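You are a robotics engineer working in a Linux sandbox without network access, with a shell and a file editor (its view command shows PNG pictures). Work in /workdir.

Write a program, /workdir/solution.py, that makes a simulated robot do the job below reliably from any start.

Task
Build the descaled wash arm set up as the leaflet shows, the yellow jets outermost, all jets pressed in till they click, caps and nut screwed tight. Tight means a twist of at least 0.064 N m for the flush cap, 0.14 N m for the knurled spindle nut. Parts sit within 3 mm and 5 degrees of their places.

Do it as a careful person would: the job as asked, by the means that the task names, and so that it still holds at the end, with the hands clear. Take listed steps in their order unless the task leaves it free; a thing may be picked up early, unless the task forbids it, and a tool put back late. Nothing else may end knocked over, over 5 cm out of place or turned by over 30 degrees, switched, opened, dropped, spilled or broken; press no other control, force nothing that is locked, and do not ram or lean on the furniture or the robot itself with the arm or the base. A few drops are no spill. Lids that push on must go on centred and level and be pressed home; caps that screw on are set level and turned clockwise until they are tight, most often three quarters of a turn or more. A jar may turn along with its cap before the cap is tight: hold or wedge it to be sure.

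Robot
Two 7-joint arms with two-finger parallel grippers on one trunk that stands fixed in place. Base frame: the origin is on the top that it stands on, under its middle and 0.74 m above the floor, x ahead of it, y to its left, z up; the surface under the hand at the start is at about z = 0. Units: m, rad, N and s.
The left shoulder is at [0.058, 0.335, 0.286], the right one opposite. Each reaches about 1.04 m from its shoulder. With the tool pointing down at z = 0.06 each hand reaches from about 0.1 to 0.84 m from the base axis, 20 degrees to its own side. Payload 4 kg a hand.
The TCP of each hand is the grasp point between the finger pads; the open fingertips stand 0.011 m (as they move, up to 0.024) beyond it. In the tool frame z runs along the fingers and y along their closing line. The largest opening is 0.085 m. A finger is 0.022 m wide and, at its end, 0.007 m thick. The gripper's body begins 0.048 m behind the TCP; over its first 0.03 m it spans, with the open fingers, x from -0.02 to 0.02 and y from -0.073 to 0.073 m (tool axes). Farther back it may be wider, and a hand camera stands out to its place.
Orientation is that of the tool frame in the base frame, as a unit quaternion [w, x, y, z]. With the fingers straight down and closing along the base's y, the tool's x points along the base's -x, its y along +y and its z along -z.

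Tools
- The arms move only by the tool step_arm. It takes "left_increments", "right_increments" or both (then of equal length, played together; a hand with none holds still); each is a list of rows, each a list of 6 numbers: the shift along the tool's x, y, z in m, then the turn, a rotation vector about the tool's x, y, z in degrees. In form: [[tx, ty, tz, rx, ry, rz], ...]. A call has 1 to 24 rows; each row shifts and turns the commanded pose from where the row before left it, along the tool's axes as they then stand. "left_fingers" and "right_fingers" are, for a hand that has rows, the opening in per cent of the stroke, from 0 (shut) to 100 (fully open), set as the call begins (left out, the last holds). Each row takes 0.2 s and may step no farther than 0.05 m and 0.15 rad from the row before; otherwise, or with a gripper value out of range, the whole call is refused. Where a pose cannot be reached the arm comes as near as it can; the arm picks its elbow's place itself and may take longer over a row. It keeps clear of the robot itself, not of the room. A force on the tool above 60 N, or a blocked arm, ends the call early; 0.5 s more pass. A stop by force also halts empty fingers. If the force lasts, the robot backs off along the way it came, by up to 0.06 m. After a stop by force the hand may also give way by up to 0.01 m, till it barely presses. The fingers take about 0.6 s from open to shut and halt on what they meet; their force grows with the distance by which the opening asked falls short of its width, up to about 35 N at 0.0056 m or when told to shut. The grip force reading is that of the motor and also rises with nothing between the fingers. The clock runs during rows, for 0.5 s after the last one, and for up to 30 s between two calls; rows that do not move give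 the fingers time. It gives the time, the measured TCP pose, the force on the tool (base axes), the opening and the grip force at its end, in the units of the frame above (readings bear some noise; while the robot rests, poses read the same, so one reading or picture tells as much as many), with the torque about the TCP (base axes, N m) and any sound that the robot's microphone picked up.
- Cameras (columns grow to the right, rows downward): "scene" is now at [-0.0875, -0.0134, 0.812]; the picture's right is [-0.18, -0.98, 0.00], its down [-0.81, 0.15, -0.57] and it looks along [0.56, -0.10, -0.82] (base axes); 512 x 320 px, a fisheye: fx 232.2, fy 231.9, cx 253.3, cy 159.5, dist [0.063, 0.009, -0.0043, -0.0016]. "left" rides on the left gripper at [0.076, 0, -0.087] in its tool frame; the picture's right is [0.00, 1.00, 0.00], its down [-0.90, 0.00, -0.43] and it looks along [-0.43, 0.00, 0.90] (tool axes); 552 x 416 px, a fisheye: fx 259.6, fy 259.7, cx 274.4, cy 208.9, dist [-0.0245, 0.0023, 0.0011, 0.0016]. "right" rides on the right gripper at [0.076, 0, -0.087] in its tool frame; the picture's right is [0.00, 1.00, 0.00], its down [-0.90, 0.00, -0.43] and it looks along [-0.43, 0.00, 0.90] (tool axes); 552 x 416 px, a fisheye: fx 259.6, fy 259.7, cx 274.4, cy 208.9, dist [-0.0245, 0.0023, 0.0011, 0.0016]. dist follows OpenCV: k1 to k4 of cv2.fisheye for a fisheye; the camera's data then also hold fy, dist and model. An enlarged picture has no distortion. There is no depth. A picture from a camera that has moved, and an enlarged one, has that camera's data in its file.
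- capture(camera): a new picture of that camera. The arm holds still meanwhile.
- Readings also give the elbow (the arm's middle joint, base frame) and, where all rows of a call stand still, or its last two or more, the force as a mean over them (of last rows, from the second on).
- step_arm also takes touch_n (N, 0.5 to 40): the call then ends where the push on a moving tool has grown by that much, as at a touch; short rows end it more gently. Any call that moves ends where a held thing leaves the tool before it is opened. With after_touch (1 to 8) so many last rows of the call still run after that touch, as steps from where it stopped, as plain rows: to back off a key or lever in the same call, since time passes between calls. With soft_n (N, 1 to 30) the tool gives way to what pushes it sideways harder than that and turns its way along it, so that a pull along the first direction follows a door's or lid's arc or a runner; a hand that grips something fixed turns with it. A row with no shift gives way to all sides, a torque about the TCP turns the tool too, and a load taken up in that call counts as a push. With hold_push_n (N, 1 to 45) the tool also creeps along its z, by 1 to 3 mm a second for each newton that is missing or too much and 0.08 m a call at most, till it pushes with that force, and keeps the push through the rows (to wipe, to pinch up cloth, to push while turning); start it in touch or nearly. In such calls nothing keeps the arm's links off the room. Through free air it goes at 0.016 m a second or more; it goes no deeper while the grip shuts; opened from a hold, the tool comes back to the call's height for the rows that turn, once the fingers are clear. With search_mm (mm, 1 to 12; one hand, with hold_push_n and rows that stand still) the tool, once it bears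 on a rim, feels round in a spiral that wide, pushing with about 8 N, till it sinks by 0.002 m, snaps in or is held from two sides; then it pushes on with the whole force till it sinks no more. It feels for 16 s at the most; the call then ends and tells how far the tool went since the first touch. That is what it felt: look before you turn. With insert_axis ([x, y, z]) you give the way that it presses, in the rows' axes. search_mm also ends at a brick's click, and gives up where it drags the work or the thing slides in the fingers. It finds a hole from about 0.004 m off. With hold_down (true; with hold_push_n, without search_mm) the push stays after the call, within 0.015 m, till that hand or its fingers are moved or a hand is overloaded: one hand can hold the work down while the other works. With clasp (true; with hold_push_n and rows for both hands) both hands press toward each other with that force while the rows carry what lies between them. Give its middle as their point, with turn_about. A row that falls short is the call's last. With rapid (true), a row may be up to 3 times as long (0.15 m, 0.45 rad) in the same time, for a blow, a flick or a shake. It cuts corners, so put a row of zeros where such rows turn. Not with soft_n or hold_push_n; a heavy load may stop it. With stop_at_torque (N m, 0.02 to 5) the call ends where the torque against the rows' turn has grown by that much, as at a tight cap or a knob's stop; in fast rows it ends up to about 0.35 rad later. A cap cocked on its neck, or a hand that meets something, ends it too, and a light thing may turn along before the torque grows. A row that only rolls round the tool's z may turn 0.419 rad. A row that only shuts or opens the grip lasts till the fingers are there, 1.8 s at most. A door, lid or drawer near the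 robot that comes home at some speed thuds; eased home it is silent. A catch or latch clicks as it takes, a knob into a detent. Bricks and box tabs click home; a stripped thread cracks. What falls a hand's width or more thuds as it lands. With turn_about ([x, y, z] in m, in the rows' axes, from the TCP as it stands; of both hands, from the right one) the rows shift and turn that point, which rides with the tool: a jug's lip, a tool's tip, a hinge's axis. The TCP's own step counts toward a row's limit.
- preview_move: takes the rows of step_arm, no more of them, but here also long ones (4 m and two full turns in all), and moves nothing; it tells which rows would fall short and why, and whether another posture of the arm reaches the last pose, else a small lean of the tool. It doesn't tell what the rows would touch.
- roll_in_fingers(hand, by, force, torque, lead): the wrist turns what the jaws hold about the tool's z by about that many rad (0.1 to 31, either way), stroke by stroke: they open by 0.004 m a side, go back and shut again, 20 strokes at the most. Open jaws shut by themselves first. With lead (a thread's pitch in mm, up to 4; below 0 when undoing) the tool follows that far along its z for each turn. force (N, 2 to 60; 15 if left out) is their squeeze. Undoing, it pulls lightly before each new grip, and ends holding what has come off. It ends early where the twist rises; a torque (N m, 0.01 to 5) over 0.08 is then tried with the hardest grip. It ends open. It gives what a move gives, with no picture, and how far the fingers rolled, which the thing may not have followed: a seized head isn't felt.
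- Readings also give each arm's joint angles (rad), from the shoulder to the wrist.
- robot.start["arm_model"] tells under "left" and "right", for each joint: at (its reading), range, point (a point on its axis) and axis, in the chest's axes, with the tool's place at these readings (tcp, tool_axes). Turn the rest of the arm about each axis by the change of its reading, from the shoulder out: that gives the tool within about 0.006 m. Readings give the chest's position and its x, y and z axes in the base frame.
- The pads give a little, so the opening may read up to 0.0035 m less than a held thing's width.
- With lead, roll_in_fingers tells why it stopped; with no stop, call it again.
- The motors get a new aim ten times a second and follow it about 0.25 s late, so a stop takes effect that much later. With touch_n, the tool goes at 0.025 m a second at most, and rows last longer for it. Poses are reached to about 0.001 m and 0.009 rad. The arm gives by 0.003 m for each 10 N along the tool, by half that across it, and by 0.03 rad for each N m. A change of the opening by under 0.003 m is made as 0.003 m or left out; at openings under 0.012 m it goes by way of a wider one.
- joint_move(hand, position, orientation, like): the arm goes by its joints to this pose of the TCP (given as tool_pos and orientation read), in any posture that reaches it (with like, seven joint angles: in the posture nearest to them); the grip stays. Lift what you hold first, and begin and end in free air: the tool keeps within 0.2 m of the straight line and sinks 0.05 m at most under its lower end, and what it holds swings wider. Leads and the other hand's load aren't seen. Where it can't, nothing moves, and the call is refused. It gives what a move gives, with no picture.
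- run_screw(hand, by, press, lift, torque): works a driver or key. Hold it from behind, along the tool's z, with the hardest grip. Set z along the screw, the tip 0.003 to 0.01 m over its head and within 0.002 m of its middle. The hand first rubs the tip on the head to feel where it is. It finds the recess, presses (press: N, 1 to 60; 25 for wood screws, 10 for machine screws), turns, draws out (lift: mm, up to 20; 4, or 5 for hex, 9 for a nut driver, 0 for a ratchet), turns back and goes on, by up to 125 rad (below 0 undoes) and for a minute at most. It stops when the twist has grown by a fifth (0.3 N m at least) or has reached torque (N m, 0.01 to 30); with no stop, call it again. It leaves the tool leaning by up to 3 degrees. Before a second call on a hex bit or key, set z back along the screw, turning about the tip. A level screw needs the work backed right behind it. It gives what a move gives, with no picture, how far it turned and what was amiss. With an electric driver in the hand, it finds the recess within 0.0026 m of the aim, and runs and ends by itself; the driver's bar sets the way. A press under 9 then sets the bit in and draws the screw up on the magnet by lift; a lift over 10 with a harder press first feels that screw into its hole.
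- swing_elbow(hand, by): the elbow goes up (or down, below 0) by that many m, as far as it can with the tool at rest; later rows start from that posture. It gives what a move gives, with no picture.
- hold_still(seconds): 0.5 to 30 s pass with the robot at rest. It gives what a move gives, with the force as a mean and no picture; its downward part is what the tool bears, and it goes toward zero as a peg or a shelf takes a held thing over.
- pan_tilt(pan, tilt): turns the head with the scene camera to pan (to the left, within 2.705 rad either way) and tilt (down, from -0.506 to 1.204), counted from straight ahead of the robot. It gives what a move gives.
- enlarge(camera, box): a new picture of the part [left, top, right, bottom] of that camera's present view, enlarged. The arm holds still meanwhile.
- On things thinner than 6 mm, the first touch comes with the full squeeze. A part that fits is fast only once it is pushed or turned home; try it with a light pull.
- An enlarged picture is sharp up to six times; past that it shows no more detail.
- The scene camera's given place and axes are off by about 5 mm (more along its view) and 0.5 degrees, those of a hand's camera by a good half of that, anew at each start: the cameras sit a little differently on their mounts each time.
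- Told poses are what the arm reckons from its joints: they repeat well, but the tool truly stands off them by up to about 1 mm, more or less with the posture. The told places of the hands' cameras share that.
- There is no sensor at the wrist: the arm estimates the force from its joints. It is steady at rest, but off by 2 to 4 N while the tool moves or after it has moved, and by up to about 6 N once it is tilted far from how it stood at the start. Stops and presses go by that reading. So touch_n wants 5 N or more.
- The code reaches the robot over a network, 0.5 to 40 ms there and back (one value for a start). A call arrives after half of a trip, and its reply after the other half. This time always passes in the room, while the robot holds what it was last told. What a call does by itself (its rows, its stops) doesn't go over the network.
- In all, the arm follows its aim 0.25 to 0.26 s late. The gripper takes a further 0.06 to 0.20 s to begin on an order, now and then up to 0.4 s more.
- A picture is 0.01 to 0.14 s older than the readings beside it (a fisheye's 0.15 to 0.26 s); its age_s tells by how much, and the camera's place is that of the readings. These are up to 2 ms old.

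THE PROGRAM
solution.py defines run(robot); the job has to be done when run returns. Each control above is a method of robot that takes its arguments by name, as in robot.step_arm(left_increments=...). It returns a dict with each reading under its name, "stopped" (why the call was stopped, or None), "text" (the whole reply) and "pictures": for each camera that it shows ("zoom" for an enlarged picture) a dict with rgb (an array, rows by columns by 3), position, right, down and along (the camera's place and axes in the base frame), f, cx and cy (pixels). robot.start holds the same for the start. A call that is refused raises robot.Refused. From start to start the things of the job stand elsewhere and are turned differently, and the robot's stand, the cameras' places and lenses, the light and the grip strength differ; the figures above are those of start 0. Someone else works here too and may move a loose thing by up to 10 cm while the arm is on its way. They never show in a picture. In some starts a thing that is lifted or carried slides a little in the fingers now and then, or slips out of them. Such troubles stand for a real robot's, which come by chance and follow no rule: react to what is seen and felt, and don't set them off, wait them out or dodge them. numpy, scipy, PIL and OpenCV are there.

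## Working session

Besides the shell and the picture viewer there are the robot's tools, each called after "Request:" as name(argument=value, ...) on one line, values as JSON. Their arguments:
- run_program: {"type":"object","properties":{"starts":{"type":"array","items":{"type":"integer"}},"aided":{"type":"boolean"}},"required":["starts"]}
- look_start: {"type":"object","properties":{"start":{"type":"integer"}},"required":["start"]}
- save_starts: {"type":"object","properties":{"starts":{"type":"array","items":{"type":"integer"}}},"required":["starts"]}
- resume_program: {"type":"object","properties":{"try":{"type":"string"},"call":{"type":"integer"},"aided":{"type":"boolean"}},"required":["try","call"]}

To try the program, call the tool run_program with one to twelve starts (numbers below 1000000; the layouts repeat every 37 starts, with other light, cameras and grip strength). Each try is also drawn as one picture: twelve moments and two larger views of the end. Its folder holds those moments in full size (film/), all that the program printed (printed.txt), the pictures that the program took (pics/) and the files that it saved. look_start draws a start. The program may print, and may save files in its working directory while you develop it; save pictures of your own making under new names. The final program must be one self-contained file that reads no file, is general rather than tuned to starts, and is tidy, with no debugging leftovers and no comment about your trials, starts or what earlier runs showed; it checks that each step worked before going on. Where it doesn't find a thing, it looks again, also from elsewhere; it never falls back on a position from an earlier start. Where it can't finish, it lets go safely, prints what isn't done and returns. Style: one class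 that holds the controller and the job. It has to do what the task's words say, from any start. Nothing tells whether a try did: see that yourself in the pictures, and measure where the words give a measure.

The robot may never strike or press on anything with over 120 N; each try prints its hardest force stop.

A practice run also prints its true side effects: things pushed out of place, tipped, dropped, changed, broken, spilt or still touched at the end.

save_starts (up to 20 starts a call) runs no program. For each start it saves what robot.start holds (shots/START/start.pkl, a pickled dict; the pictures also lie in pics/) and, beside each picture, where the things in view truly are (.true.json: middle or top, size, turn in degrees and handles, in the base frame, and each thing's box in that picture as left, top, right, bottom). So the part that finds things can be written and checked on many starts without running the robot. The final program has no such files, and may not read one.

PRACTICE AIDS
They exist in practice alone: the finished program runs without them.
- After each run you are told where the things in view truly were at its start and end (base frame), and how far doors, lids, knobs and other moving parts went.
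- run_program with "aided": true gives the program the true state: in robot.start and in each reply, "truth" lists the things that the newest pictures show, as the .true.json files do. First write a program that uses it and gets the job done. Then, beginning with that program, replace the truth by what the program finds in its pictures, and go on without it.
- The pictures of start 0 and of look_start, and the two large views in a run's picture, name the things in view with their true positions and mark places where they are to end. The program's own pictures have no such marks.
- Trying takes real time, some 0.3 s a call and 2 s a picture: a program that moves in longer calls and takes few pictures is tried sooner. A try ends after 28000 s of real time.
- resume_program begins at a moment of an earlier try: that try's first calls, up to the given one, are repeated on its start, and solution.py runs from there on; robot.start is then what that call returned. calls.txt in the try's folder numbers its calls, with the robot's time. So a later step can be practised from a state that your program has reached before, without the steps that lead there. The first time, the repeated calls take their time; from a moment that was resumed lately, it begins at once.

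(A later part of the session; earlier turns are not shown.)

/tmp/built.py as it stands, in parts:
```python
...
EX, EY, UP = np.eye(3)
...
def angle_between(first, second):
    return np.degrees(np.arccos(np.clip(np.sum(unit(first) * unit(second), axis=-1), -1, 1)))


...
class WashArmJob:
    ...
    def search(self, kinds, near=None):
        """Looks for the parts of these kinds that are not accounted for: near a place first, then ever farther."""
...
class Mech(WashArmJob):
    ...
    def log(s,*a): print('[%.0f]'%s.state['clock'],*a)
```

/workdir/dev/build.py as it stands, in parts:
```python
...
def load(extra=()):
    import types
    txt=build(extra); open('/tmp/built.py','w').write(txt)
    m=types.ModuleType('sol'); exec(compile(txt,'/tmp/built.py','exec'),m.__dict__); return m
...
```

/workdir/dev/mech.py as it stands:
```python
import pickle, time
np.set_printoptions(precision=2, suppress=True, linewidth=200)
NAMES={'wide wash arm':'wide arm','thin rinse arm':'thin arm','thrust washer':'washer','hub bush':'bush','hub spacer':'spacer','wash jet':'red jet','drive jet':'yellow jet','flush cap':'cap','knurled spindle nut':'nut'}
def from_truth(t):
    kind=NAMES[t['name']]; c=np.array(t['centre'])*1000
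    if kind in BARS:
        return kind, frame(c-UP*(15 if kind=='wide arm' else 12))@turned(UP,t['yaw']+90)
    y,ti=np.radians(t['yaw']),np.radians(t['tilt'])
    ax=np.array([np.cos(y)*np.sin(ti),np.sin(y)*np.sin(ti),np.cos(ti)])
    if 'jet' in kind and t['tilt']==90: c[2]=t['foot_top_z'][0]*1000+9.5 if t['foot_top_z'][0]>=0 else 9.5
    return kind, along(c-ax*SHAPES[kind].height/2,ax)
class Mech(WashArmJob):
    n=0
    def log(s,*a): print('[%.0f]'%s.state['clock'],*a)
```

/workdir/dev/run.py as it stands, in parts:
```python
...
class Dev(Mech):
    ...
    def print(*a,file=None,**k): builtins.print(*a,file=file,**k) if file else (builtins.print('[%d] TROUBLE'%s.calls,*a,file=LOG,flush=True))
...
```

View /tmp/v.png

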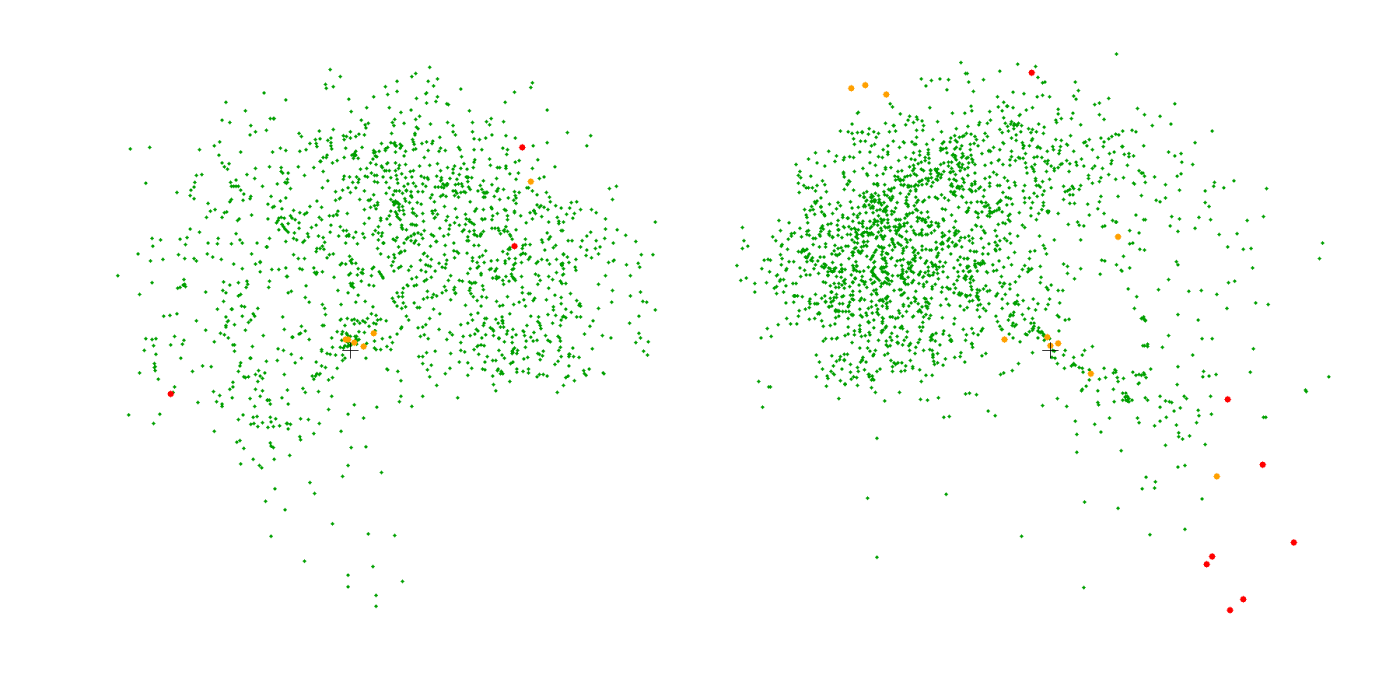

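```bash
cd /workdir; cat > /tmp/a.py <<'EOF'
from off import *
rows=pickle.load(open('/tmp/legs.pkl','rb'))
z=np.array([r[9][1,2,3] for r in rows]); e=np.array([r[4] for r in rows]); wz=np.array([r[8][1,5,2] for r in rows])
for a in range(0,1100,100):
    m=(z>=a)&(z<a+100); print('tcp z',a,m.sum(),(e[m]>0.25).sum())
tilt=np.array([angle_between(r[9][1,:3,2],-UP) for r in rows])
for a in range(0,180,20):
    m=(tilt>=a)&(tilt<a+20); print('tilt',a,m.sum(),(e[m]>0.25).sum())
last=None
for r in rows:
    if r[9][1,2,3]>620: print(r[0],r[1],r[2],r[3],'%.2f'%r[4],r[5],r[6],r[9][1,:3,3].round())
EOF
./pp /tmp/a.py | cut -c1-200 | head -120
```

```text
tcp z 0 218 0
tcp z 100 1551 0
tcp z 200 1331 0
tcp z 300 276 0
tcp z 400 165 0
tcp z 500 70 1
tcp z 600 39 1
tcp z 700 33 12
tcp z 800 34 3
tcp z 900 33 1
tcp z 1000 29 0
tilt 0 1578 0
tilt 20 1556 0
tilt 40 442 1
tilt 60 113 5
tilt 80 48 6
tilt 100 35 3
tilt 120 18 1
tilt 140 16 2
tilt 160 3 0
10 624 right True 0.04 [ 1.5  -0.3  -1.59  1.3  -0.01  1.6   1.11] [ 1.24 -0.41 -1.38  0.95  0.6   1.73  1.43] [-218. -173.  716.]
10 625 right True 0.06 [ 1.24 -0.43 -1.34  0.95  0.56  1.72  1.45] [ 0.98 -0.52 -1.16  0.59  1.21  1.86  1.75] [  -1. -278.  926.]
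15 2 right True 0.00 [0.58 0.43 0.38 0.79 0.28 1.58 2.55] [ 0.82 -0.2  -0.24  0.93  0.24  1.69  2.38] [264. -73. 707.]
15 3 right False 0.61 [ 0.83 -0.2  -0.24  0.93  0.24  1.69  2.38] [ 1.05 -0.84 -0.91  1.08  0.23  1.79  2.19] [-159. -240.  669.]
15 4 right True 0.01 [ 1.22 -0.51 -1.51  1.07  0.76  2.    1.76] [ 1.06 -0.41  0.24  1.19  0.38  1.8   2.06] [ 308. -270.  635.]
15 448 right True 0.00 [ 0.96  0.69  0.01  1.25 -0.09  1.54 -0.24] [ 1.77 -0.61  0.24  1.45 -0.35  1.51 -0.13] [   3. -120.  646.]
15 451 left True 0.07 [ 0.94 -0.31 -2.34  1.3  -0.02  1.6   1.55] [ 0.74 -0.31 -1.84  0.53 -0.71  1.23  0.38] [-520.  428.  832.]
15 452 left True 0.00 [ 0.72 -0.3  -1.92  0.52 -0.65  1.22  0.36] [ 0.55  0.1  -1.06  0.45 -0.55  1.04  0.5 ] [ -40. -102. 1020.]
15 453 left True 0.05 [ 0.54  0.1  -1.07  0.45 -0.55  1.04  0.5 ] [ 0.35  0.51 -0.28  0.38 -0.39  0.85  0.61] [653. -98. 833.]
15 725 left True 0.04 [ 0.93 -0.31 -2.34  1.3  -0.02  1.6  -0.02] [ 0.85 -0.39 -1.86  0.78  0.49  1.25 -0.17] [-441.  178.  772.]
15 726 left True 0.06 [ 0.86 -0.39 -1.83  0.78  0.46  1.25 -0.15] [ 0.78 -0.46 -1.39  0.26  1.01  0.91 -0.33] [-207.  307. 1176.]
15 727 left True 0.10 [ 0.76 -0.46 -1.35  0.24  0.95  0.91 -0.31] [ 0.88  0.04 -1.5   0.31  1.33  1.17 -0.73] [ 128.  -16. 1088.]
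15 728 left True 0.10 [ 0.82  0.03 -1.46  0.32  1.23  1.15 -0.73] [ 0.99  0.54 -1.61  0.36  1.65  1.43 -1.14] [ 322. -262.  793.]
15 1146 right True 0.03 [ 0.88  0.8  -1.12  1.3   0.87  1.76  0.51] [ 0.77  0.54 -1.29  0.76  0.39  1.22  0.73] [100. 304. 634.]
15 1147 right True 0.05 [ 0.78  0.53 -1.26  0.76  0.36  1.22  0.74] [ 0.66  0.27 -1.46  0.22 -0.1   0.68  0.96] [  75.   61. 1171.]
15 1148 right True 0.10 [ 0.63  0.28 -1.51  0.24 -0.06  0.67  0.95] [ 0.66 -0.08 -2.25  0.28 -0.24  1.   -0.44] [-364. -364. 1075.]
15 1149 right True 0.03 [ 0.73 -0.08 -2.15  0.28 -0.28  1.   -0.43] [ 0.93 -0.19 -2.12  0.79 -0.12  1.3   0.03] [-475. -413.  711.]
16 1012 left True 0.02 [-2.08  0.31  0.84  1.3  -0.01  1.6   0.44] [-2.1  -0.17  0.96  1.11 -0.92  1.89 -0.27] [-169.  538.  698.]
16 1013 left True 0.01 [-2.08 -0.17  0.96  1.11 -0.91  1.88 -0.27] [-1.43  0.09  0.81  0.94 -0.8   1.86 -0.3 ] [ 41. 742. 639.]
16 1165 right True 0.02 [ 0.99  1.05 -0.24  0.43 -0.03  1.95  0.61] [ 0.94 -0.12 -0.67  0.7   0.49  1.75  0.41] [154.  -4. 770.]
16 1168 right True 0.05 [ 0.92 -0.12 -0.68  0.7   0.48  1.75  0.41] [ 0.91 -0.41 -0.79  0.77  0.61  1.7   0.36] [  59. -112.  842.]
16 1169 right False 0.27 [ 0.87 -0.43 -0.76  0.77  0.56  1.69  0.38] [ 0.9  -0.7  -0.89  0.84  0.75  1.66  0.31] [ -54. -232.  873.]
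16 1169 right False 0.27 [ 0.92 -0.12 -0.68  0.7   0.48  1.75  0.41] [ 0.9  -0.7  -0.89  0.84  0.75  1.66  0.31] [ -54. -232.  873.]
16 1169 right False 0.85 [ 0.92 -0.12 -0.68  0.7   0.48  1.75  0.41] [ 0.88 -1.28 -1.11  0.97  1.01  1.56  0.21] [-302. -469.  785.]
16 1170 right True 0.02 [ 0.87 -0.43 -0.76  0.77  0.56  1.69  0.38] [ 0.88 -0.36  0.22  1.04  0.28  1.64  0.5 ] [ 344. -252.  714.]
17 534 left True 0.03 [ 0.65 -0.32 -2.31  1.29 -0.03  1.61 -0.46] [ 0.75 -0.35 -1.62  0.75  0.07  1.72  0.19] [-317.  141.  666.]
17 535 left True 0.05 [ 0.74 -0.36 -1.58  0.74  0.04  1.72  0.21] [ 0.84 -0.38 -0.92  0.21  0.18  1.83  0.85] [-112.  172.  920.]
17 536 left True 0.02 [ 0.81 -0.36 -0.98  0.18  0.2   1.85  0.85] [ 0.94  0.2  -0.47  0.17  0.17  1.94  0.24] [216. -56. 790.]
17 713 left True 0.03 [ 0.61 -0.3  -2.38  1.3  -0.01  1.6  -1.59] [ 0.75 -0.33 -1.96  0.89  0.1   1.23 -0.95] [-489.  207.  663.]
17 714 left True 0.00 [ 0.75 -0.34 -1.93  0.88  0.06  1.23 -0.94] [ 0.88 -0.35 -1.55  0.47  0.2   0.85 -0.31] [-416.  234. 1030.]
17 715 left True 0.02 [ 0.88 -0.35 -1.55  0.47  0.2   0.86 -0.3 ] [ 0.84 -0.01 -1.23  0.32  0.51  1.22 -0.01] [  -1.  -47. 1029.]
17 716 left True 0.02 [ 0.83 -0.01 -1.24  0.32  0.5   1.22 -0.  ] [ 0.81  0.34 -0.9   0.16  0.82  1.59  0.29] [ 389. -101.  830.]
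17 905 left True 0.03 [ 0.92  0.64  0.    1.38 -0.39  1.14 -1.45] [ 0.49  0.64 -1.26  0.82 -0.51  1.11 -1.66] [ 121. -274.  727.]
17 906 left True 0.07 [ 0.49  0.63 -1.23  0.82 -0.55  1.11 -1.65] [ 0.06  0.64 -2.53  0.26 -0.64  1.07 -1.88] [ 245.  285. 1158.]
17 907 left True 0.01 [ 0.04  0.64 -2.47  0.26 -0.71  1.08 -1.87] [ 0.33  0.17 -2.46  0.78 -0.32  1.34 -1.66] [-334.  251.  848.]
18 441 left True 0.08 [ 0.87  0.51 -0.92  0.78  0.45  1.49 -0.19] [ 0.93  0.22 -1.18  0.28  0.47  1.4  -0.28] [  78. -156.  912.]
18 442 left True 0.06 [ 0.95  0.21 -1.09  0.28  0.41  1.4  -0.28] [ 0.72 -0.33 -1.48  0.21  0.57  1.39 -2.11] [-193.  149. 1032.]
18 443 left True 0.03 [ 0.67 -0.34 -1.47  0.17  0.5   1.42 -2.09] [ 0.66 -0.32 -1.94  0.76  0.28  1.5  -1.12] [-390.  133.  696.]
18 500 left True 0.10 [ 0.64 -0.31 -2.33  1.3  -0.02  1.6  -0.1 ] [-0.    0.1  -2.61  0.87 -0.7   1.64  0.13] [-329.  330.  757.]
18 501 left True 0.03 [ 0.09  0.1  -2.53  0.86 -0.68  1.63  0.12] [ 0.43  0.47 -2.38  0.55 -0.1   1.06  0.42] [ -76.   77. 1057.]
18 503 left True 0.10 [ 0.42  0.47 -2.36  0.54 -0.12  1.07  0.43] [ 0.64  0.66 -2.25  0.38  0.19  0.78  0.57] [ 136. -121. 1088.]
18 504 left True 0.16 [ 0.62  0.65 -2.19  0.39  0.09  0.77  0.6 ] [ 0.86  0.85 -2.15  0.23  0.51  0.48  0.71] [ 314. -327.  992.]
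18 504 left True 0.16 [ 0.42  0.47 -2.36  0.54 -0.12  1.07  0.43] [ 0.86  0.85 -2.15  0.23  0.51  0.48  0.71] [ 314. -327.  992.]
18 809 left True 0.01 [ 0.65 -0.32 -2.32  1.3  -0.02  1.6  -0.34] [ 0.41  0.31 -2.42  0.74 -0.19  1.14 -0.06] [-256.  174.  953.]
18 810 left True 0.03 [ 0.41  0.31 -2.42  0.73 -0.2   1.15 -0.06] [ 0.29  0.63 -2.48  0.46 -0.27  0.91  0.07] [ 138.  104. 1138.]
18 813 left True 0.03 [ 0.28  0.62 -2.46  0.45 -0.3   0.91  0.08] [ 0.26  0.7  -2.47  0.38 -0.31  0.85  0.11] [ 261.  103. 1146.]
18 814 left True 0.07 [ 0.24  0.7  -2.46  0.4  -0.34  0.84  0.12] [ 0.23  0.78 -2.49  0.31 -0.32  0.79  0.15] [ 387.  109. 1136.]
18 814 left True 0.07 [ 0.28  0.62 -2.46  0.45 -0.3   0.91  0.08] [ 0.23  0.78 -2.49  0.31 -0.32  0.79  0.15] [ 387.  109. 1136.]
18 815 left True 0.13 [ 0.21  0.79 -2.45  0.33 -0.39  0.79  0.17] [ 0.17  0.94 -2.53  0.17 -0.35  0.68  0.21] [ 637.  148. 1055.]
18 815 left True 0.13 [ 0.28  0.62 -2.46  0.45 -0.3   0.91  0.08] [ 0.17  0.94 -2.53  0.17 -0.35  0.68  0.21] [ 637.  148. 1055.]
18 816 left True 0.00 [ 0.15  0.95 -2.42  0.2  -0.48  0.67  0.24] [ 0.65  0.94 -1.26  0.62 -0.28  0.81  0.48] [ 278. -427.  651.]
18 945 left True 0.07 [ 0.9   0.43 -0.51  0.95 -0.01  1.18 -2.36] [ 0.9   0.34 -1.13  0.24  0.65  1.43 -2.48] [ 221. -200.  858.]
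18 946 left True 0.03 [ 0.91  0.34 -1.06  0.23  0.6   1.43 -2.46] [ 0.49 -0.11 -1.24  0.21 -0.11  1.26 -2.2 ] [-108.   17. 1049.]
18 947 left True 0.06 [ 0.46 -0.11 -1.23  0.21 -0.14  1.26 -2.2 ] [ 0.08 -0.56 -1.34  0.19 -0.87  1.08 -1.93] [-537.   85.  915.]
18 1266 left True 0.01 [ 1.64  0.65  0.73  1.27 -0.17  1.61  0.8 ] [1.16 0.4  0.12 0.37 0.26 1.47 0.25] [ 417. -181.  715.]
18 1267 left True 0.06 [1.16 0.4  0.11 0.38 0.27 1.47 0.24] [ 1.07  0.03 -0.63  0.45  0.27  1.08  0.9 ] [  86. -123.  995.]
18 1268 left True 0.07 [ 1.13  0.04 -0.57  0.44  0.28  1.09  0.9 ] [ 0.97 -0.34 -1.38  0.52  0.29  0.7   1.55] [-365.  224. 1086.]
18 1269 left True 0.02 [ 0.96 -0.36 -1.34  0.51  0.22  0.7   1.57] [ 0.79 -0.32 -1.89  0.91  0.14  1.15  1.18] [-484.  181.  690.]
20 28 left True 0.03 [ 1.18 -0.31 -0.22  1.5   0.72  1.55  1.92] [ 1.24 -0.46 -0.54  1.66  1.    1.73  2.04] [212. 169. 644.]
20 29 left False 0.32 [ 1.2  -0.47 -0.55  1.66  0.98  1.71  2.05] [ 1.3  -0.6  -0.87  1.82  1.27  1.91  2.16] [130. 243. 703.]
20 29 left False 0.32 [ 1.18 -0.31 -0.22  1.5   0.72  1.55  1.92] [ 1.3  -0.6  -0.87  1.82  1.27  1.91  2.16] [130. 243. 703.]
20 29 left False 0.32 [ 1.1  -0.02  0.45  1.17  0.19  1.22  1.66] [ 1.3  -0.6  -0.87  1.82  1.27  1.91  2.16] [130. 243. 703.]
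20 623 left True 0.03 [ 0.94 -0.31 -2.34  1.29 -0.02  1.61 -0.39] [ 1.19 -0.27 -1.85  0.67  1.08  1.52  0.53] [-281.  192.  895.]
20 624 left True 0.07 [ 1.17 -0.26 -1.87  0.67  1.09  1.52  0.54] [ 0.65 -0.39 -1.06  0.19  0.81  1.7  -0.31] [  25.  217. 1004.]
20 625 left True 0.01 [ 0.66 -0.38 -1.11  0.2   0.88  1.7  -0.31] [ 0.89  0.13 -0.76  0.99  0.6   1.25 -0.76] [ 218. -193.  666.]
20 713 right True 0.09 [ 0.81 -0.59 -0.96  1.58  0.5   1.54 -0.53] [ 0.49 -0.7  -0.49  1.72  0.8   1.53 -0.28] [ 237. -305.  637.]
20 899 left True 0.14 [ 0.93 -0.31 -2.35  1.3  -0.01  1.6  -0.28] [ 0.41 -0.25 -2.6   0.82 -0.1   0.59 -1.36] [-613.  360.  831.]
20 900 left True 0.13 [ 0.48 -0.27 -2.46  0.81 -0.2   0.6  -1.31] [-0.12 -0.2  -2.85  0.35 -0.18 -0.43 -2.44] [-210.  275. 1275.]
20 901 left True 0.02 [-0.06 -0.2  -2.72  0.34 -0.24 -0.42 -2.46] [-0.89 -0.2  -2.36  0.26 -0.59  0.64 -0.55] [-149. -102. 1137.]
20 902 left True 0.05 [-0.91 -0.2  -2.38  0.24 -0.59  0.64 -0.56] [-1.66 -0.21 -1.88  0.16 -1.01  1.7   1.34] [ 204. -110.  870.]
20 962 left True 0.04 [-2.04 -0.55 -1.47  1.63 -0.03  1.33  0.3 ] [-2.25 -0.74 -0.69  1.27  0.12  1.39  0.22] [191. 566. 705.]
20 963 left False 0.51 [-2.22 -0.72 -0.71  1.27  0.16  1.4   0.18] [-2.46 -0.93  0.1   0.91  0.27  1.45  0.14] [ 23. 199. 887.]
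20 964 left True 0.05 [-2.71 -0.89  0.45  0.93 -0.24  1.44  0.42] [-2.89 -1.1   0.56  0.74 -0.14  1.61  0.33] [220.  90. 835.]
20 1016 left True 0.04 [-2.55 -0.5   2.3   1.05  0.64  1.21 -0.29] [-2.6  -0.22  2.11  0.84  1.1   0.97  0.3 ] [ 386. -189.  842.]
20 1017 left True 0.05 [-2.59 -0.21  2.15  0.85  1.08  0.96  0.31] [-2.2  -0.17  1.91  0.49  0.78  0.59  0.7 ] [  11. -168. 1100.]
20 1018 left True 0.09 [-2.17 -0.18  1.9   0.48  0.83  0.61  0.69] [-1.79 -0.12  1.71  0.14  0.45  0.21  1.1 ] [ -55.  137. 1296.]
20 1019 left True 0.06 [-1.83 -0.13  1.63  0.15  0.54  0.21  1.06] [-1.95  0.09  1.26  0.72  0.23  0.91  0.09] [-480.  305.  916.]
20 1170 right True 0.06 [ 1.    0.59 -0.9   1.58  0.85  1.26  1.37] [ 0.97  0.44 -1.15  0.9   1.21  1.26  1.37] [214. 305. 655.]
20 1171 right True 0.10 [ 1.    0.42 -1.09  0.89  1.18  1.25  1.38] [ 0.95  0.29 -1.39  0.21  1.57  1.27  1.37] [341.  99. 988.]
20 1172 right True 0.11 [ 0.93  0.28 -1.29  0.23  1.47  1.25  1.36] [ 1.25 -0.1  -1.81  0.56  0.99  1.16  1.07] [-295. -147. 1004.]
20 1173 right True 0.06 [ 1.29 -0.12 -1.7   0.56  0.92  1.15  1.08] [ 1.55 -0.48 -2.23  0.91  0.42  1.06  0.78] [-405. -775.  626.]
20 1283 right True 0.13 [ 1.22  0.5  -0.54  1.54  0.56  1.38  0.9 ] [ 1.25 -0.77 -0.52  2.18  1.38  1.03  1.12] [ 180. -121.  667.]
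21 23 left True 0.08 [ 0.45  0.85 -0.99  0.46  0.12  1.22  0.61] [-0.13  0.54 -1.97  0.35  0.55  0.81  0.17] [ 502.   22. 1038.]
21 24 left True 0.04 [-0.14  0.53 -1.91  0.36  0.47  0.8   0.19] [-0.23  0.07 -2.38  0.25 -0.16  1.25  0.41] [-151.   69. 1057.]
21 25 left True 0.13 [-0.19  0.07 -2.39  0.25 -0.12  1.24  0.4 ] [-0.33 -0.39 -2.8   0.15 -0.88  1.68  0.65] [-503.  318.  789.]
21 210 right True 0.09 [ 0.53  0.59 -0.72  0.79  0.17  1.1   2.34] [ 0.31  0.48 -1.09  0.25  0.01  1.07  2.72] [454. 141. 920.]
21 211 right True 0.04 [ 0.31  0.47 -1.01  0.26 -0.08  1.06  2.73] [ 0.47  0.13 -1.42  0.43  0.04  0.89  2.17] [  20.  115. 1053.]
21 212 right True 0.00 [ 0.43  0.13 -1.43  0.45  0.    0.87  2.18] [ 0.63 -0.21 -1.74  0.61  0.06  0.71  1.62] [-407.  -99. 1005.]
21 213 right True 0.07 [ 0.63 -0.22 -1.74  0.62  0.06  0.7   1.62] [ 0.91 -0.26 -2.07  0.96  0.03  1.16  1.79] [-511. -343.  649.]
21 215 left True 0.06 [ 1.49  0.02 -1.65  1.3   0.03  1.6   1.02] [ 0.7  -0.14 -1.87  0.89 -0.79  1.32 -0.05] [-473.  332.  738.]
21 216 left True 0.06 [ 0.71 -0.15 -1.81  0.88 -0.84  1.34 -0.03] [-0.09 -0.29 -2.09  0.48 -1.61  1.04 -1.12] [-509.  246.  994.]
21 217 left True 0.04 [-0.07 -0.3  -2.03  0.49 -1.65  1.04 -1.11] [ 0.4   0.16 -1.38  0.32 -0.74  0.82 -0.94] [ -38.    4. 1157.]
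21 218 left True 0.03 [ 0.42  0.16 -1.34  0.31 -0.77  0.83 -0.94] [ 0.89  0.61 -0.67  0.16  0.13  0.61 -0.75] [ 399. -324.  943.]
21 874 right True 0.00 [ 0.74  0.69 -0.37  1.3   0.11  1.51 -0.4 ] [ 0.53  0.42 -0.66  0.78 -0.31  0.95 -0.07] [362. 283. 695.]
21 875 right True 0.02 [ 0.53  0.42 -0.66  0.77 -0.31  0.95 -0.07] [ 0.32  0.15 -0.96  0.25 -0.72  0.39  0.27] [ 186.  -46. 1247.]
21 876 right True 0.01 [ 0.32  0.15 -0.96  0.24 -0.7   0.39  0.25] [ 0.53  0.04 -1.32  0.47 -0.54  0.73  0.11] [-132.   31. 1114.]
21 877 right True 0.04 [ 0.53  0.03 -1.3   0.47 -0.55  0.73  0.1 ] [ 0.74 -0.08 -1.68  0.69 -0.36  1.07 -0.05] [-407. -130.  888.]
21 880 left True 0.13 [ 1.12  0.   -2.09  1.3   0.01  1.6  -1.4 ] [ 0.7  -0.12 -2.21  0.72 -0.07  1.02 -1.17] [-492.  299.  846.]
21 881 left True 0.14 [ 0.78 -0.13 -2.08  0.72 -0.14  1.02 -1.14] [ 0.28 -0.24 -2.34  0.14 -0.16  0.44 -0.93] [-362.  329. 1206.]
21 882 left True 0.01 [ 0.25 -0.26 -2.24  0.1  -0.29  0.48 -0.93] [ 0.42  0.21 -1.17  0.89 -0.08  0.64 -0.88] [ 144. -264.  865.]Exception ignored on flushing sys.stdout:
BrokenPipeError: [Errno 32] Broken pipe
```

```bash
cd /workdir; grep -il crack runs/03[13]*/log.txt; grep -h TEXT runs/033*/log.txt | sed 's/^\[[^]]*\] //; s/[0-9.]\+/N/g' | sort | uniq -c | sort -rn | cut -c1-220 | head -20; awk -F'[][ ]' '$2>=1150 && $2<=1300' runs/033_start16/log.txt | grep -v LEG | cut -c1-230
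```

```text
     72 TEXT heard: snap
     11 TEXT stopped in row N (left hand): the held thing left the tool; the commanded pose is now the measured one
      5 TEXT stopped in row N (right hand): the held thing left the tool; the commanded pose is now the measured one
      3 TEXT stopped (right hand): the held thing left the tool; the commanded pose is now the measured one
      3 TEXT stopped (left hand): the held thing left the tool; the commanded pose is now the measured one
      2 TEXT heard: thud
[1153 2057] measure thin arm True sup 0.56 v[153, 154, 155] (0.1 0.5 95.8|-0.00 -0.01 1.00 y-0.01) TRUE (-0.1 0.8 95.0|0.00 0.00 1.00 y0.05)[0.095, 0.119]
[1153 2057] === STEP bush (0.0 0.0 101.0|0.00 0.00 1.00 y0.00) cpu 96
[1153 2057] take bush left (0, 1) open 45.9 cost 1.4 (-76.0 441.0 0.2|-0.01 -0.00 1.00 y0.05)
[1164 2076]    hover fit 0.74 [156] [-0.17 -0.18 -0.12] gap 29.6
[1166 2080] REFUSED joint_move it found no way there; nothing moved
[1167 2080] REFUSED joint_move it found no way there; nothing moved
[1169 2082] REFUSED joint_move it found no way there; nothing moved
[1172 2090] JOINT STOP stopped (left hand): the held thing left the tool; the commanded pose is now the measured one
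[1172 2090] TEXT heard: thud
[1172 2090] TEXT stopped (left hand): the held thing left the tool; the commanded pose is now the measured one
[1182 2102] sweep 3
[1188 2111] spot bush 0.79 [160, 161] (64.2 317.8 34.9|0.00 0.01 -1.00 y0.06) TRUE (64.6 317.8 35.5|0.00 -0.00 -1.00 y0.05)[0.008, 0.035]
[1188] TROUBLE fitting the bush: the bush slipped out of the fingers
[1189 2115] === STEP bush (0.0 0.0 101.0|0.00 0.00 1.00 y0.00) cpu 101
[1189 2115] ASIDE bush (64.2 317.8 34.9|0.00 0.01 -1.00 y0.06)
[1189 2115] take bush right (120, 1) open 45.9 cost 4.4 (64.2 317.8 34.9|0.00 0.01 -1.00 y0.06)
[1204 2142] TEXT stopped in row 5 (right hand): the held thing left the tool; the commanded pose is now the measured one
[1215 2157] sweep 3
[1222 2169] spot bush 0.86 [166, 167] (78.1 316.8 34.8|0.00 0.00 -1.00 y81.40) TRUE (77.6 316.8 35.5|0.00 -0.00 -1.00 y0.05)[0.008, 0.035]
[1222 2169]    hover fit 0.75 [162] [ 0.51 -0.01 -0.03] gap 85.0
[1222] TROUBLE fitting the bush: the bush slipped out of the fingers
[1222 2169] === STEP bush (0.0 0.0 101.0|0.00 0.00 1.00 y0.00) cpu 107
[1222 2169] ASIDE bush (78.1 316.8 34.8|0.00 0.00 -1.00 y81.40)
[1222 2169] take bush right (120, 1) open 45.9 cost 3.4 (78.1 316.8 34.8|0.00 0.00 -1.00 y81.40)
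[1235 2190]    hover fit 0.75 [168] [-0.15 -0.16 -0.02] gap 28.9
[1237 2196] JOINT STOP stopped (right hand): the held thing left the tool; the commanded pose is now the measured one
[1237 2196] TEXT stopped (right hand): the held thing left the tool; the commanded pose is now the measured one
[1247 2212] sweep 3
[1253 2223] spot bush 0.82 [172, 173] (140.2 -63.5 14.0|0.42 0.87 0.26 y62.66) TRUE (133.2 -49.6 14.3|0.94 -0.18 0.28 y-10.95)[-0.006, 0.042]
[1253] TROUBLE fitting the bush: the bush slipped out of the fingers
[1254 2227] === STEP bush (0.0 0.0 101.0|0.00 0.00 1.00 y0.00) cpu 113
[1254 2227] take bush left (45, 0) open 45.9 cost 1.9 (140.2 -63.5 14.0|0.42 0.87 0.26 y62.66)
[1270 2256]    hover fit 0.86 [174] [-0.   -0.53 -0.1 ] gap 28.9
[1275 2268]    grip sup 0.84 v[175] 1 moved [0.2  0.6  0.61] [ 0.14 -1.98  0.15] (33.4 9.8 175.9|-0.03 -0.01 1.00 y14.97) TRUE (33.3 8.6 176.5|-0.03 0.02 1.00 y-29.95)[0.176, 0.204]
[1276 2269]    base 0.46 (1.4 0.6 -0.1|0.00 0.00 1.00 y0.00) spin (1.4 0.6 100.9|0.00 0.00 1.00 y15.05)
[1277 2270]    lower to 156.0 left 0.0 (0.8 0.5 156.0|0.00 -0.00 1.00 y14.87) F [-0.5  1.  -2.6] 
[1281 2275]    lower to 145.0 left -0.7 (1.4 1.1 144.3|0.00 -0.00 1.00 y14.87) F [ 1.2 -0.4 -1.1] 
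[1282 2276]    lower to 141.0 left 0.1 (1.5 1.0 141.1|0.00 -0.00 1.00 y15.02) F [ 1.9  1.3 -2.8] 
[1283 2278]    lower to 131.0 left 0.3 (0.5 0.6 131.4|0.00 -0.00 1.00 y14.92) F [-2.9  0.2 -1.4] 
[1284 2279]    lower to 127.0 left -0.4 (0.4 0.6 126.6|0.01 -0.00 1.00 y14.92) F [-3.2 -0.7 -0.2] 
[1285 2280]    lower to 120.0 left 0.2 (0.3 0.7 120.2|0.00 -0.00 1.00 y14.92) F [-2.5 -0.1 -1. ] 
[1286 2285]    lower to 100.0 left 0.3 (0.2 0.7 100.3|0.00 -0.00 1.00 y14.76) F [-1.1  1.5  4.7] 
```

```bash
cd /workdir; awk -F'[][ ]' '$2>=1075 && $2<=1185' runs/033_start18/log.txt | grep -v LEG | cut -c1-230;  echo; awk -F'[][ ]' '$2>=1040 && $2<=1095' runs/033_start15/log.txt | grep -v LEG | cut -c1-330; echo;  awk -F'[][ ]' '$2>=1180 && $2<=1290' runs/033_start37/log.txt | grep -v LEG | cut -c1-230
```

```text
[1085 1914] measure thin arm True sup 0.56 v[135, 136, 137] (0.3 -0.4 95.8|-0.02 -0.00 1.00 y0.17) TRUE (0.3 0.1 95.0|0.00 0.00 1.00 y0.01)[0.095, 0.119]
[1085 1914] === STEP bush (-0.0 -0.0 101.0|0.00 0.00 1.00 y0.00) cpu 95
[1085 1914] take bush left (0, 0) open 45.9 cost 1.4 (284.4 279.5 -0.5|-0.00 0.00 1.00 y0.01)
[1098 1934] TEXT stopped in row 5 (left hand): the held thing left the tool; the commanded pose is now the measured one
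[1099 1934] TEXT stopped in row 2 (left hand): the held thing left the tool; the commanded pose is now the measured one
[1109 1944] sweep 3
[1115 1955] spot bush 0.82 [142, 143] (285.4 278.6 9.8|-0.53 0.80 0.28 y-54.80) TRUE (289.7 285.8 9.3|-0.93 0.25 0.28 y-14.99)[-0.008, 0.034]
[1115 1955]    hover fit 0.88 [138] [0.88 0.2  0.08] gap 85.0
[1115] TROUBLE fitting the bush: the bush slipped out of the fingers
[1116 1958] === STEP bush (-0.0 -0.0 101.0|0.00 0.00 1.00 y0.00) cpu 99
[1116 1958] take bush left (45, 0) open 45.9 cost 1.9 (285.4 278.6 9.8|-0.53 0.80 0.28 y-54.80)
[1129 1977] TEXT stopped in row 3 (left hand): the held thing left the tool; the commanded pose is now the measured one
[1140 1993] sweep 3
[1152 2016] spot bush 0.78 [148, 149] (301.7 214.9 9.4|0.31 0.91 0.26 y78.31) TRUE (292.2 226.0 9.3|0.96 0.02 0.28 y1.01)[-0.011, 0.037]
[1152 2016]    hover fit 0.85 [144] [-0.12  0.13 -0.21] gap 84.9
[1152] TROUBLE fitting the bush: the bush slipped out of the fingers
[1153 2020] === STEP bush (-0.0 -0.0 101.0|0.00 0.00 1.00 y0.00) cpu 103
[1153 2020] take bush left (45, 0) open 45.9 cost 2.0 (301.7 214.9 9.4|0.31 0.91 0.26 y78.31)
[1166 2044]    hover fit 0.83 [150] [-0.19 -0.41 -0.16] gap 29.5
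[1173 2059]    grip sup 0.84 v[151] 1 moved [-0.68  0.61  0.78] [-0.02 -0.67 -0.02] (33.9 9.2 175.4|-0.01 -0.00 1.00 y15.08) TRUE (33.3 9.1 175.5|0.00 0.00 1.00 y0.01)[0.176, 0.203]
[1176 2061]    base 0.75 (-0.2 0.2 -0.0|0.00 0.00 1.00 y0.03) spin (-0.2 0.2 101.0|0.00 0.00 1.00 y15.04)
[1177 2063]    lower to 156.0 left -0.2 (-0.8 0.8 155.7|-0.00 0.01 1.00 y15.01) F [-0.2 -0.7  0.4] 
[1181 2067]    lower to 145.0 left -0.3 (-0.6 0.1 144.7|0.01 -0.00 1.00 y14.99) F [ 0.2 -0.3  0.5] 
[1182 2068]    lower to 141.0 left 0.5 (-0.7 0.1 141.5|0.01 -0.00 1.00 y14.99) F [0.6 0.8 0. ] 
[1183 2070]    lower to 131.0 left -0.1 (-0.6 -0.1 130.9|0.01 -0.00 1.00 y15.04) F [ 0.4  0.7 -0.9] 
[1184 2071]    lower to 127.0 left 0.4 (-0.8 -0.1 127.4|0.01 -0.00 1.00 y15.04) F [ 0.9 -0.8 -0.1] 
[1185 2073]    lower to 120.0 left 0.1 (-0.6 0.0 120.1|0.01 -0.00 1.00 y15.04) F [ 0.9  0.4 -1.3] 

[1040 1844]    lower to 145.0 left -1.0 (-0.8 0.1 144.0|-0.01 0.00 1.00 y45.25) F [ 1.7 -0.2  2.3] 
[1041 1844]    lower to 141.0 left -0.2 (-0.0 0.1 140.8|-0.01 0.00 1.00 y45.26) F [1.  0.  1.9] 
[1042 1847]    lower to 131.0 left -0.1 (0.0 0.9 130.9|-0.01 0.00 1.00 y45.25) F [ 0.9 -1.   0.4] 
[1043 1848]    lower to 127.0 left 0.3 (0.0 0.7 127.3|-0.01 0.00 1.00 y45.25) F [ 1.1 -1.6  1. ] 
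[1044 1849]    lower to 120.0 left -0.1 (-0.1 -0.4 119.9|-0.01 0.00 1.00 y45.25) F [ 1.6 -1.   1.4] 
[1045 1854]    lower to 100.0 left 1.2 (-0.4 -0.0 101.2|-0.01 0.00 1.00 y45.29) F [ 1.5 -1.   5.6] 
[1066 1874] TEXT stopped in row 1 (left hand): the held thing left the tool; the commanded pose is now the measured one
[1068 1877] pressed False 136.1:3 136.2:2 135.1:2 133.0:2 131.3:3 129.0:4 127.5:3 127.4:8 127.4:11 127.3:17 127.3:22 127.3:28 127.2:30 127.2:36 127.5:2
[1074 1886] measure bush True sup 0.82 v[119, 120] (-0.9 -0.9 101.3|0.03 0.02 1.00 y-0.02) TRUE (-0.1 -0.2 101.5|0.00 0.00 1.00 y0.04)[0.101, 0.128]
[1074] TROUBLE fitting the bush: the bush is not fast
[1074 1886] === STEP bush (-0.0 0.0 101.0|0.00 0.00 1.00 y0.00) cpu 74

[1181 1974] measure nut False sup 0.08 v[133, 134] (-160.0 90.0 -0.6|0.00 0.01 1.00 y79.32) TRUE (-153.0 8.2 0.0|0.00 0.00 1.00 y0.01)[0.0, 0.022]
[1187 1984] measure nut False sup 0.11 v[135, 136] (-160.0 90.0 -0.6|0.00 0.01 1.00 y79.32) TRUE (-153.0 8.2 0.0|0.00 0.00 1.00 y0.01)[0.0, 0.022]
[1197 1999] sweep 3
[1207 2020] spot nut 0.83 [140, 141] (-153.5 9.3 -0.8|0.01 -0.00 1.00 y7.86) TRUE (-153.0 8.2 0.0|0.00 0.00 1.00 y0.01)[0.0, 0.022]
[1207 2020]    hover fit 0.11 [135, 136] [ -2.19 -19.55  19.05] gap 85.0
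[1207] TROUBLE fitting the nut: the nut is not where it was
[1208 2024] === STEP nut (0.0 0.0 137.0|0.00 0.00 1.00 y0.00) cpu 86
[1208 2024] ASIDE nut (-153.5 9.3 -0.8|0.01 -0.00 1.00 y7.86)
[1208 2024] take nut right (30, 0) open 47.8 cost 0.9 (-153.5 9.3 -0.8|0.01 -0.00 1.00 y7.86)
[1224 2057]    hover fit 0.71 [142] [0.09 0.01 0.07] gap 31.9
[1229 2061]    grip sup 0.62 v[143] 14 moved [-0.95  0.22 -1.38] [  0.02 -15.22   0.02] (-135.5 80.5 25.8|-0.26 0.00 0.97 y-0.11) TRUE (-140.2 80.1 25.0|0.02 0.01 1.00 y29.01)[0.025, 0.048]
[1229] TROUBLE fitting the nut: the nut has shifted in the fingers
[1237 2076]    grip sup 0.67 v[144] 1 moved [-0.   -0.8  -0.37] [-0.06 -0.25 -0.06] (219.0 160.4 25.1|-0.00 0.01 1.00 y75.08) TRUE (218.3 163.8 25.3|0.06 -0.23 0.97 y-74.99)[0.02, 0.052]
[1241 2080]    lower to 5.0 left -0.0 (220.0 160.7 5.0|-0.01 0.00 1.00 y75.00) F [-2.6 -1.8 -2.9] 
[1242 2082]    lower to -1.0 left 4.2 (220.5 161.3 3.2|-0.01 0.00 1.00 y75.04) F [-5.  -3.8  4.1] 
[1252 2096] measure nut True sup 0.81 v[145, 146] (219.7 165.7 -0.7|-0.01 -0.02 1.00 y25.63) TRUE (220.0 164.2 0.0|0.00 0.00 1.00 y0.01)[0.0, 0.022]
[1253 2098] === STEP nut (0.0 0.0 137.0|0.00 0.00 1.00 y0.00) cpu 89
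[1253 2098] take nut left (0, 0) open 47.8 cost 0.7 (219.7 165.7 -0.7|-0.01 -0.02 1.00 y25.63)
[1269 2132]    hover fit 0.81 [147] [-0.12 -0.44  0.04] gap 31.6
[1275 2137]    grip sup 0.83 v[148] 1 moved [-0.49  0.06  0.61] [ 0.06 -0.92  0.  ] (-11.2 -10.3 175.6|0.01 0.01 1.00 y44.91) TRUE (-10.9 -10.6 177.0|-0.01 -0.02 1.00 y69.01)[0.177, 0.199]
[1277 2139]    base 0.73 (-0.1 -0.4 -0.2|0.00 0.00 1.00 y0.02) spin (-0.1 -0.4 136.8|0.00 0.00 1.00 y45.02)
[1278 2140]    lower to 156.0 left -0.3 (0.3 0.5 155.7|-0.00 -0.00 1.00 y44.91) F [ 1.4  1.6 -2.6] 
[1282 2144]    lower to 149.0 left 1.3 (0.4 0.2 150.3|0.00 0.00 1.00 y45.42) F [ 1.7  2.8 -0.9] 
[1283 2146]    lower to 136.0 left 9.1 (0.1 -0.6 145.1|0.00 0.00 1.00 y45.42) F [1.5 1.  0.6] stop
[1284 2150]    step_arm None  (-0.6 -1.6 172.6|0.00 0.00 -1.00 y-75.04) F [ 0.5 -0.1  4.2] M [-0.35, 0.33, -0.04] q [ 0.26  0.81 -1.36  1.83  0.85  1.25 -0.57]
```

```bash
cd /workdir; cat > /tmp/a.py <<'EOF'
import re,glob,numpy as np
n=0
for f in sorted(glob.glob('runs/03[013]_*/log.txt')):
    kind=''
    for l in open(f):
        m=re.search(r'\] take (.*?) (left|right) (\(.*?\))',l)
        if m: kind=m[1]+' '+m[3]
        m=re.search(r'grip sup ([\d.-]+) v\[(\d+)\] (\d+) moved \[(.*?)\] \[(.*?)\] \((.*?)\|(.*?) y.*?\) (?:TRUE \((.*?)\|(.*?) y)?',l)
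        if m:
            n+=1
            mv,ro,p,ax=[np.array(m[k].split(),float) for k in (4,5,6,7)]
            tp,tax=[np.array(m[k].split(),float) if m[k] else None for k in (8,9)]
            lying=abs(ax[2])<0.5
            err=None if tp is None or lying else (np.linalg.norm(p-tp),np.degrees(np.arccos(min(1,abs(ax@tax)/np.linalg.norm(ax)/np.linalg.norm(tax)))))
            if np.linalg.norm(mv)>2.5 or np.linalg.norm(ro)>5 or (err and (err[0]>3 and abs(p[2]-tp[2])<5 or err[1]>4)) or (int(m[3])>1 and 'arm' not in kind): print(f.split('/')[1],l.split(']')[0],kind,'sup',m[1],'v',m[2],'fits',m[3],mv,ro,None if err is None else np.round(err,1))
print(n)
EOF
./pp /tmp/a.py
```

```text
030_start3 [936 1691 thin arm (0, 1) sup 0.73 v 110 fits 1 [-0.39 -0.44  2.96] [0.03 1.93 0.08] [1.3 2.3]
030_start4 [1082 1894 washer (0, 0) sup 0.60 v 132 fits 17 [-1.88  1.1   3.14] [-0.23 -6.91 -0.01] [4.4 7.8]
030_start5 [218 421 washer (25, 0) sup 0.86 v 54 fits 1 [ 0.23  0.76 -1.04] [-0.09 -4.53 -0.05] [1.1 5.3]
030_start6 [227 481 washer (25, 0) sup 0.85 v 56 fits 1 [1.89 0.66 1.77] [-0.04 -2.77 -0.01] [0.7 3.7]
030_start6 [502 908 red jet (55, 0) sup 0.71 v 84 fits 1 [0.97 0.35 0.13] [0.41 1.11 0.56] [1.6 4.1]
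030_start9 [1000 1822 thin arm (0, 0) sup 0.44 v 119 fits 19 [ 0.28 -0.68  2.95] [0.02 0.08 0.12] [3.2 0. ]
031_start11 [834 1433 cap (0, 1) sup 0.68 v 102 fits 4 [-0.71  0.67 -3.47] [-0.08  0.34 -0.01] [2.2 0.6]
031_start11 [989 1841 thin arm (0, 0) sup 0.42 v 114 fits 19 [0.59 0.61 6.05] [-0.02 -6.88 -0.21] [2.8 7.5]
031_start11 [993 1844 thin arm (0, 0) sup 0.51 v 115 fits 13 [ 1.26 -0.08  0.28] [0.04 4.97 0.29] [3.1 4.6]
031_start13 [229 477 washer (25, 0) sup 0.86 v 54 fits 1 [ 0.51 -0.11  0.11] [-0.03 -3.19 -0.02] [0.6 4.7]
031_start13 [1023 1846 thin arm (0, 0) sup 0.48 v 117 fits 19 [-0.06  0.73  3.2 ] [ 0.02 -0.18 -0.01] [2.7 0. ]
031_start19 [649 1091 red jet (55, 1) sup 0.57 v 86 fits 19 [-1.55  0.23  0.41] [-0.01 -5.86  0.02] [3.7 5.8]
031_start19 [1198 2083 nut (0, 1) sup 0.71 v 130 fits 1 [0.94 0.02 0.17] [ 0.04  6.84 -0.  ] [1.1 6.6]
031_start2 [1029 1878 thin arm (0, 0) sup 0.44 v 120 fits 19 [ 1.57 -0.71  5.31] [-0.06 -3.53 -0.07] [5.1 3.4]
031_start2 [1033 1880 thin arm (0, 0) sup 0.52 v 121 fits 10 [ 0.12 -0.01 -4.34] [-0.04  4.53  0.17] [1.6 4.6]
031_start23 [342 695 wide arm (22, 0) sup 0.43 v 71 fits 19 [-1.32 -0.43  3.24] [-0.02 -4.97  0.1 ] [1.7 5.2]
031_start23 [891 1546 yellow jet (55, 1) sup 0.58 v 122 fits 19 [-2.29  0.73 -0.21] [ 0.07 -6.76 -0.11] [1.5 5.8]
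031_start23 [1098 2034 spacer (35, 0) sup 0.91 v 138 fits 1 [-1.33  0.48 -2.31] [-0.31 -1.25 -0.23] [1.  1.3]
031_start23 [1174 2155 bush (0, 0) sup 0.64 v 147 fits 7 [2.58 0.43 3.26] [0.17 4.59 0.  ] [3.3 4.6]
031_start6 [252 524 washer (25, 0) sup 0.84 v 60 fits 1 [2.24 0.56 1.29] [-0.12 -2.49 -0.05] [0.7 3.3]
031_start6 [1130 1982 bush (45, 0) sup 0.77 v 136 fits 1 [-0.72  0.85  0.53] [0.18 3.8  0.16] [1.5 5.4]
031_start7 [1266 2221 nut (0, 1) sup 0.76 v 140 fits 1 [0.03 0.66 1.61] [-0.23  7.28  0.03] [1.5 8.6]
033_start10 [440 824 bush (25, 0) sup 0.66 v 82 fits 1 [-1.87 -0.7  -2.02] [ 0.19 -0.39  0.1 ] [0.2 1.6]
033_start15 [1170 2036 nut (0, 1) sup 0.74 v 128 fits 1 [-0.19  0.76  0.95] [-0.07  6.4   0.01] [0.4 6.5]
033_start16 [296 600 washer (25, 0) sup 0.84 v 78 fits 1 [1.39 0.46 0.08] [-0.11 -3.25 -0.05] [1.  4.1]
033_start16 [1372 2411 nut (0, 1) sup 0.73 v 183 fits 1 [-0.69 -0.38  2.21] [0.   6.84 0.  ] [1.1 6.5]
033_start17 [1190 2067 nut (0, 0) sup 0.74 v 133 fits 1 [0.12 0.73 0.64] [-0.03  7.1   0.  ] [1.3 6.4]
033_start18 [1290 2218 nut (0, 1) sup 0.73 v 159 fits 1 [-0.15  0.21 -0.01] [ 0.09  7.06 -0.01] [0.7 6.4]
033_start20 [518 958 red jet (64, 0) sup 0.76 v 83 fits 1 [-0.32 -0.65  0.11] [-0.25 -0.31 -0.52] [1.5 4.2]
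033_start21 [540 943 red jet (45, 1) sup 0.71 v 86 fits 1 [-0.93  0.3   0.07] [ 0.02  3.98 -0.02] [1.6 4.2]
033_start37 [1229 2061 nut (30, 0) sup 0.62 v 143 fits 14 [-0.95  0.22 -1.38] [  0.02 -15.22   0.02] [ 4.8 16.2]
033_start37 [1237 2076 nut (30, 0) sup 0.67 v 144 fits 1 [-0.   -0.8  -0.37] [-0.06 -0.25 -0.06] [ 3.5 14.3]
033_start38 [223 460 washer (25, 0) sup 0.86 v 54 fits 1 [ 0.73  1.   -0.2 ] [-0.07 -3.38 -0.04] [0.8 4.4]
033_start40 [220 426 washer (25, 0) sup 0.81 v 54 fits 1 [ 0.21 -0.22 -0.34] [ 0.04 -3.93  0.02] [1.3 4.9]
033_start41 [1047 1794 washer (0, 0) sup 0.87 v 127 fits 1 [ 0.11 -0.04  0.74] [-0.14 -3.18 -0.01] [0.8 4.9]
033_start41 [1118 1900 nut (0, 1) sup 0.79 v 135 fits 1 [-0.08  1.17  0.53] [-0.08  6.95  0.01] [1.3 5.4]
603
```

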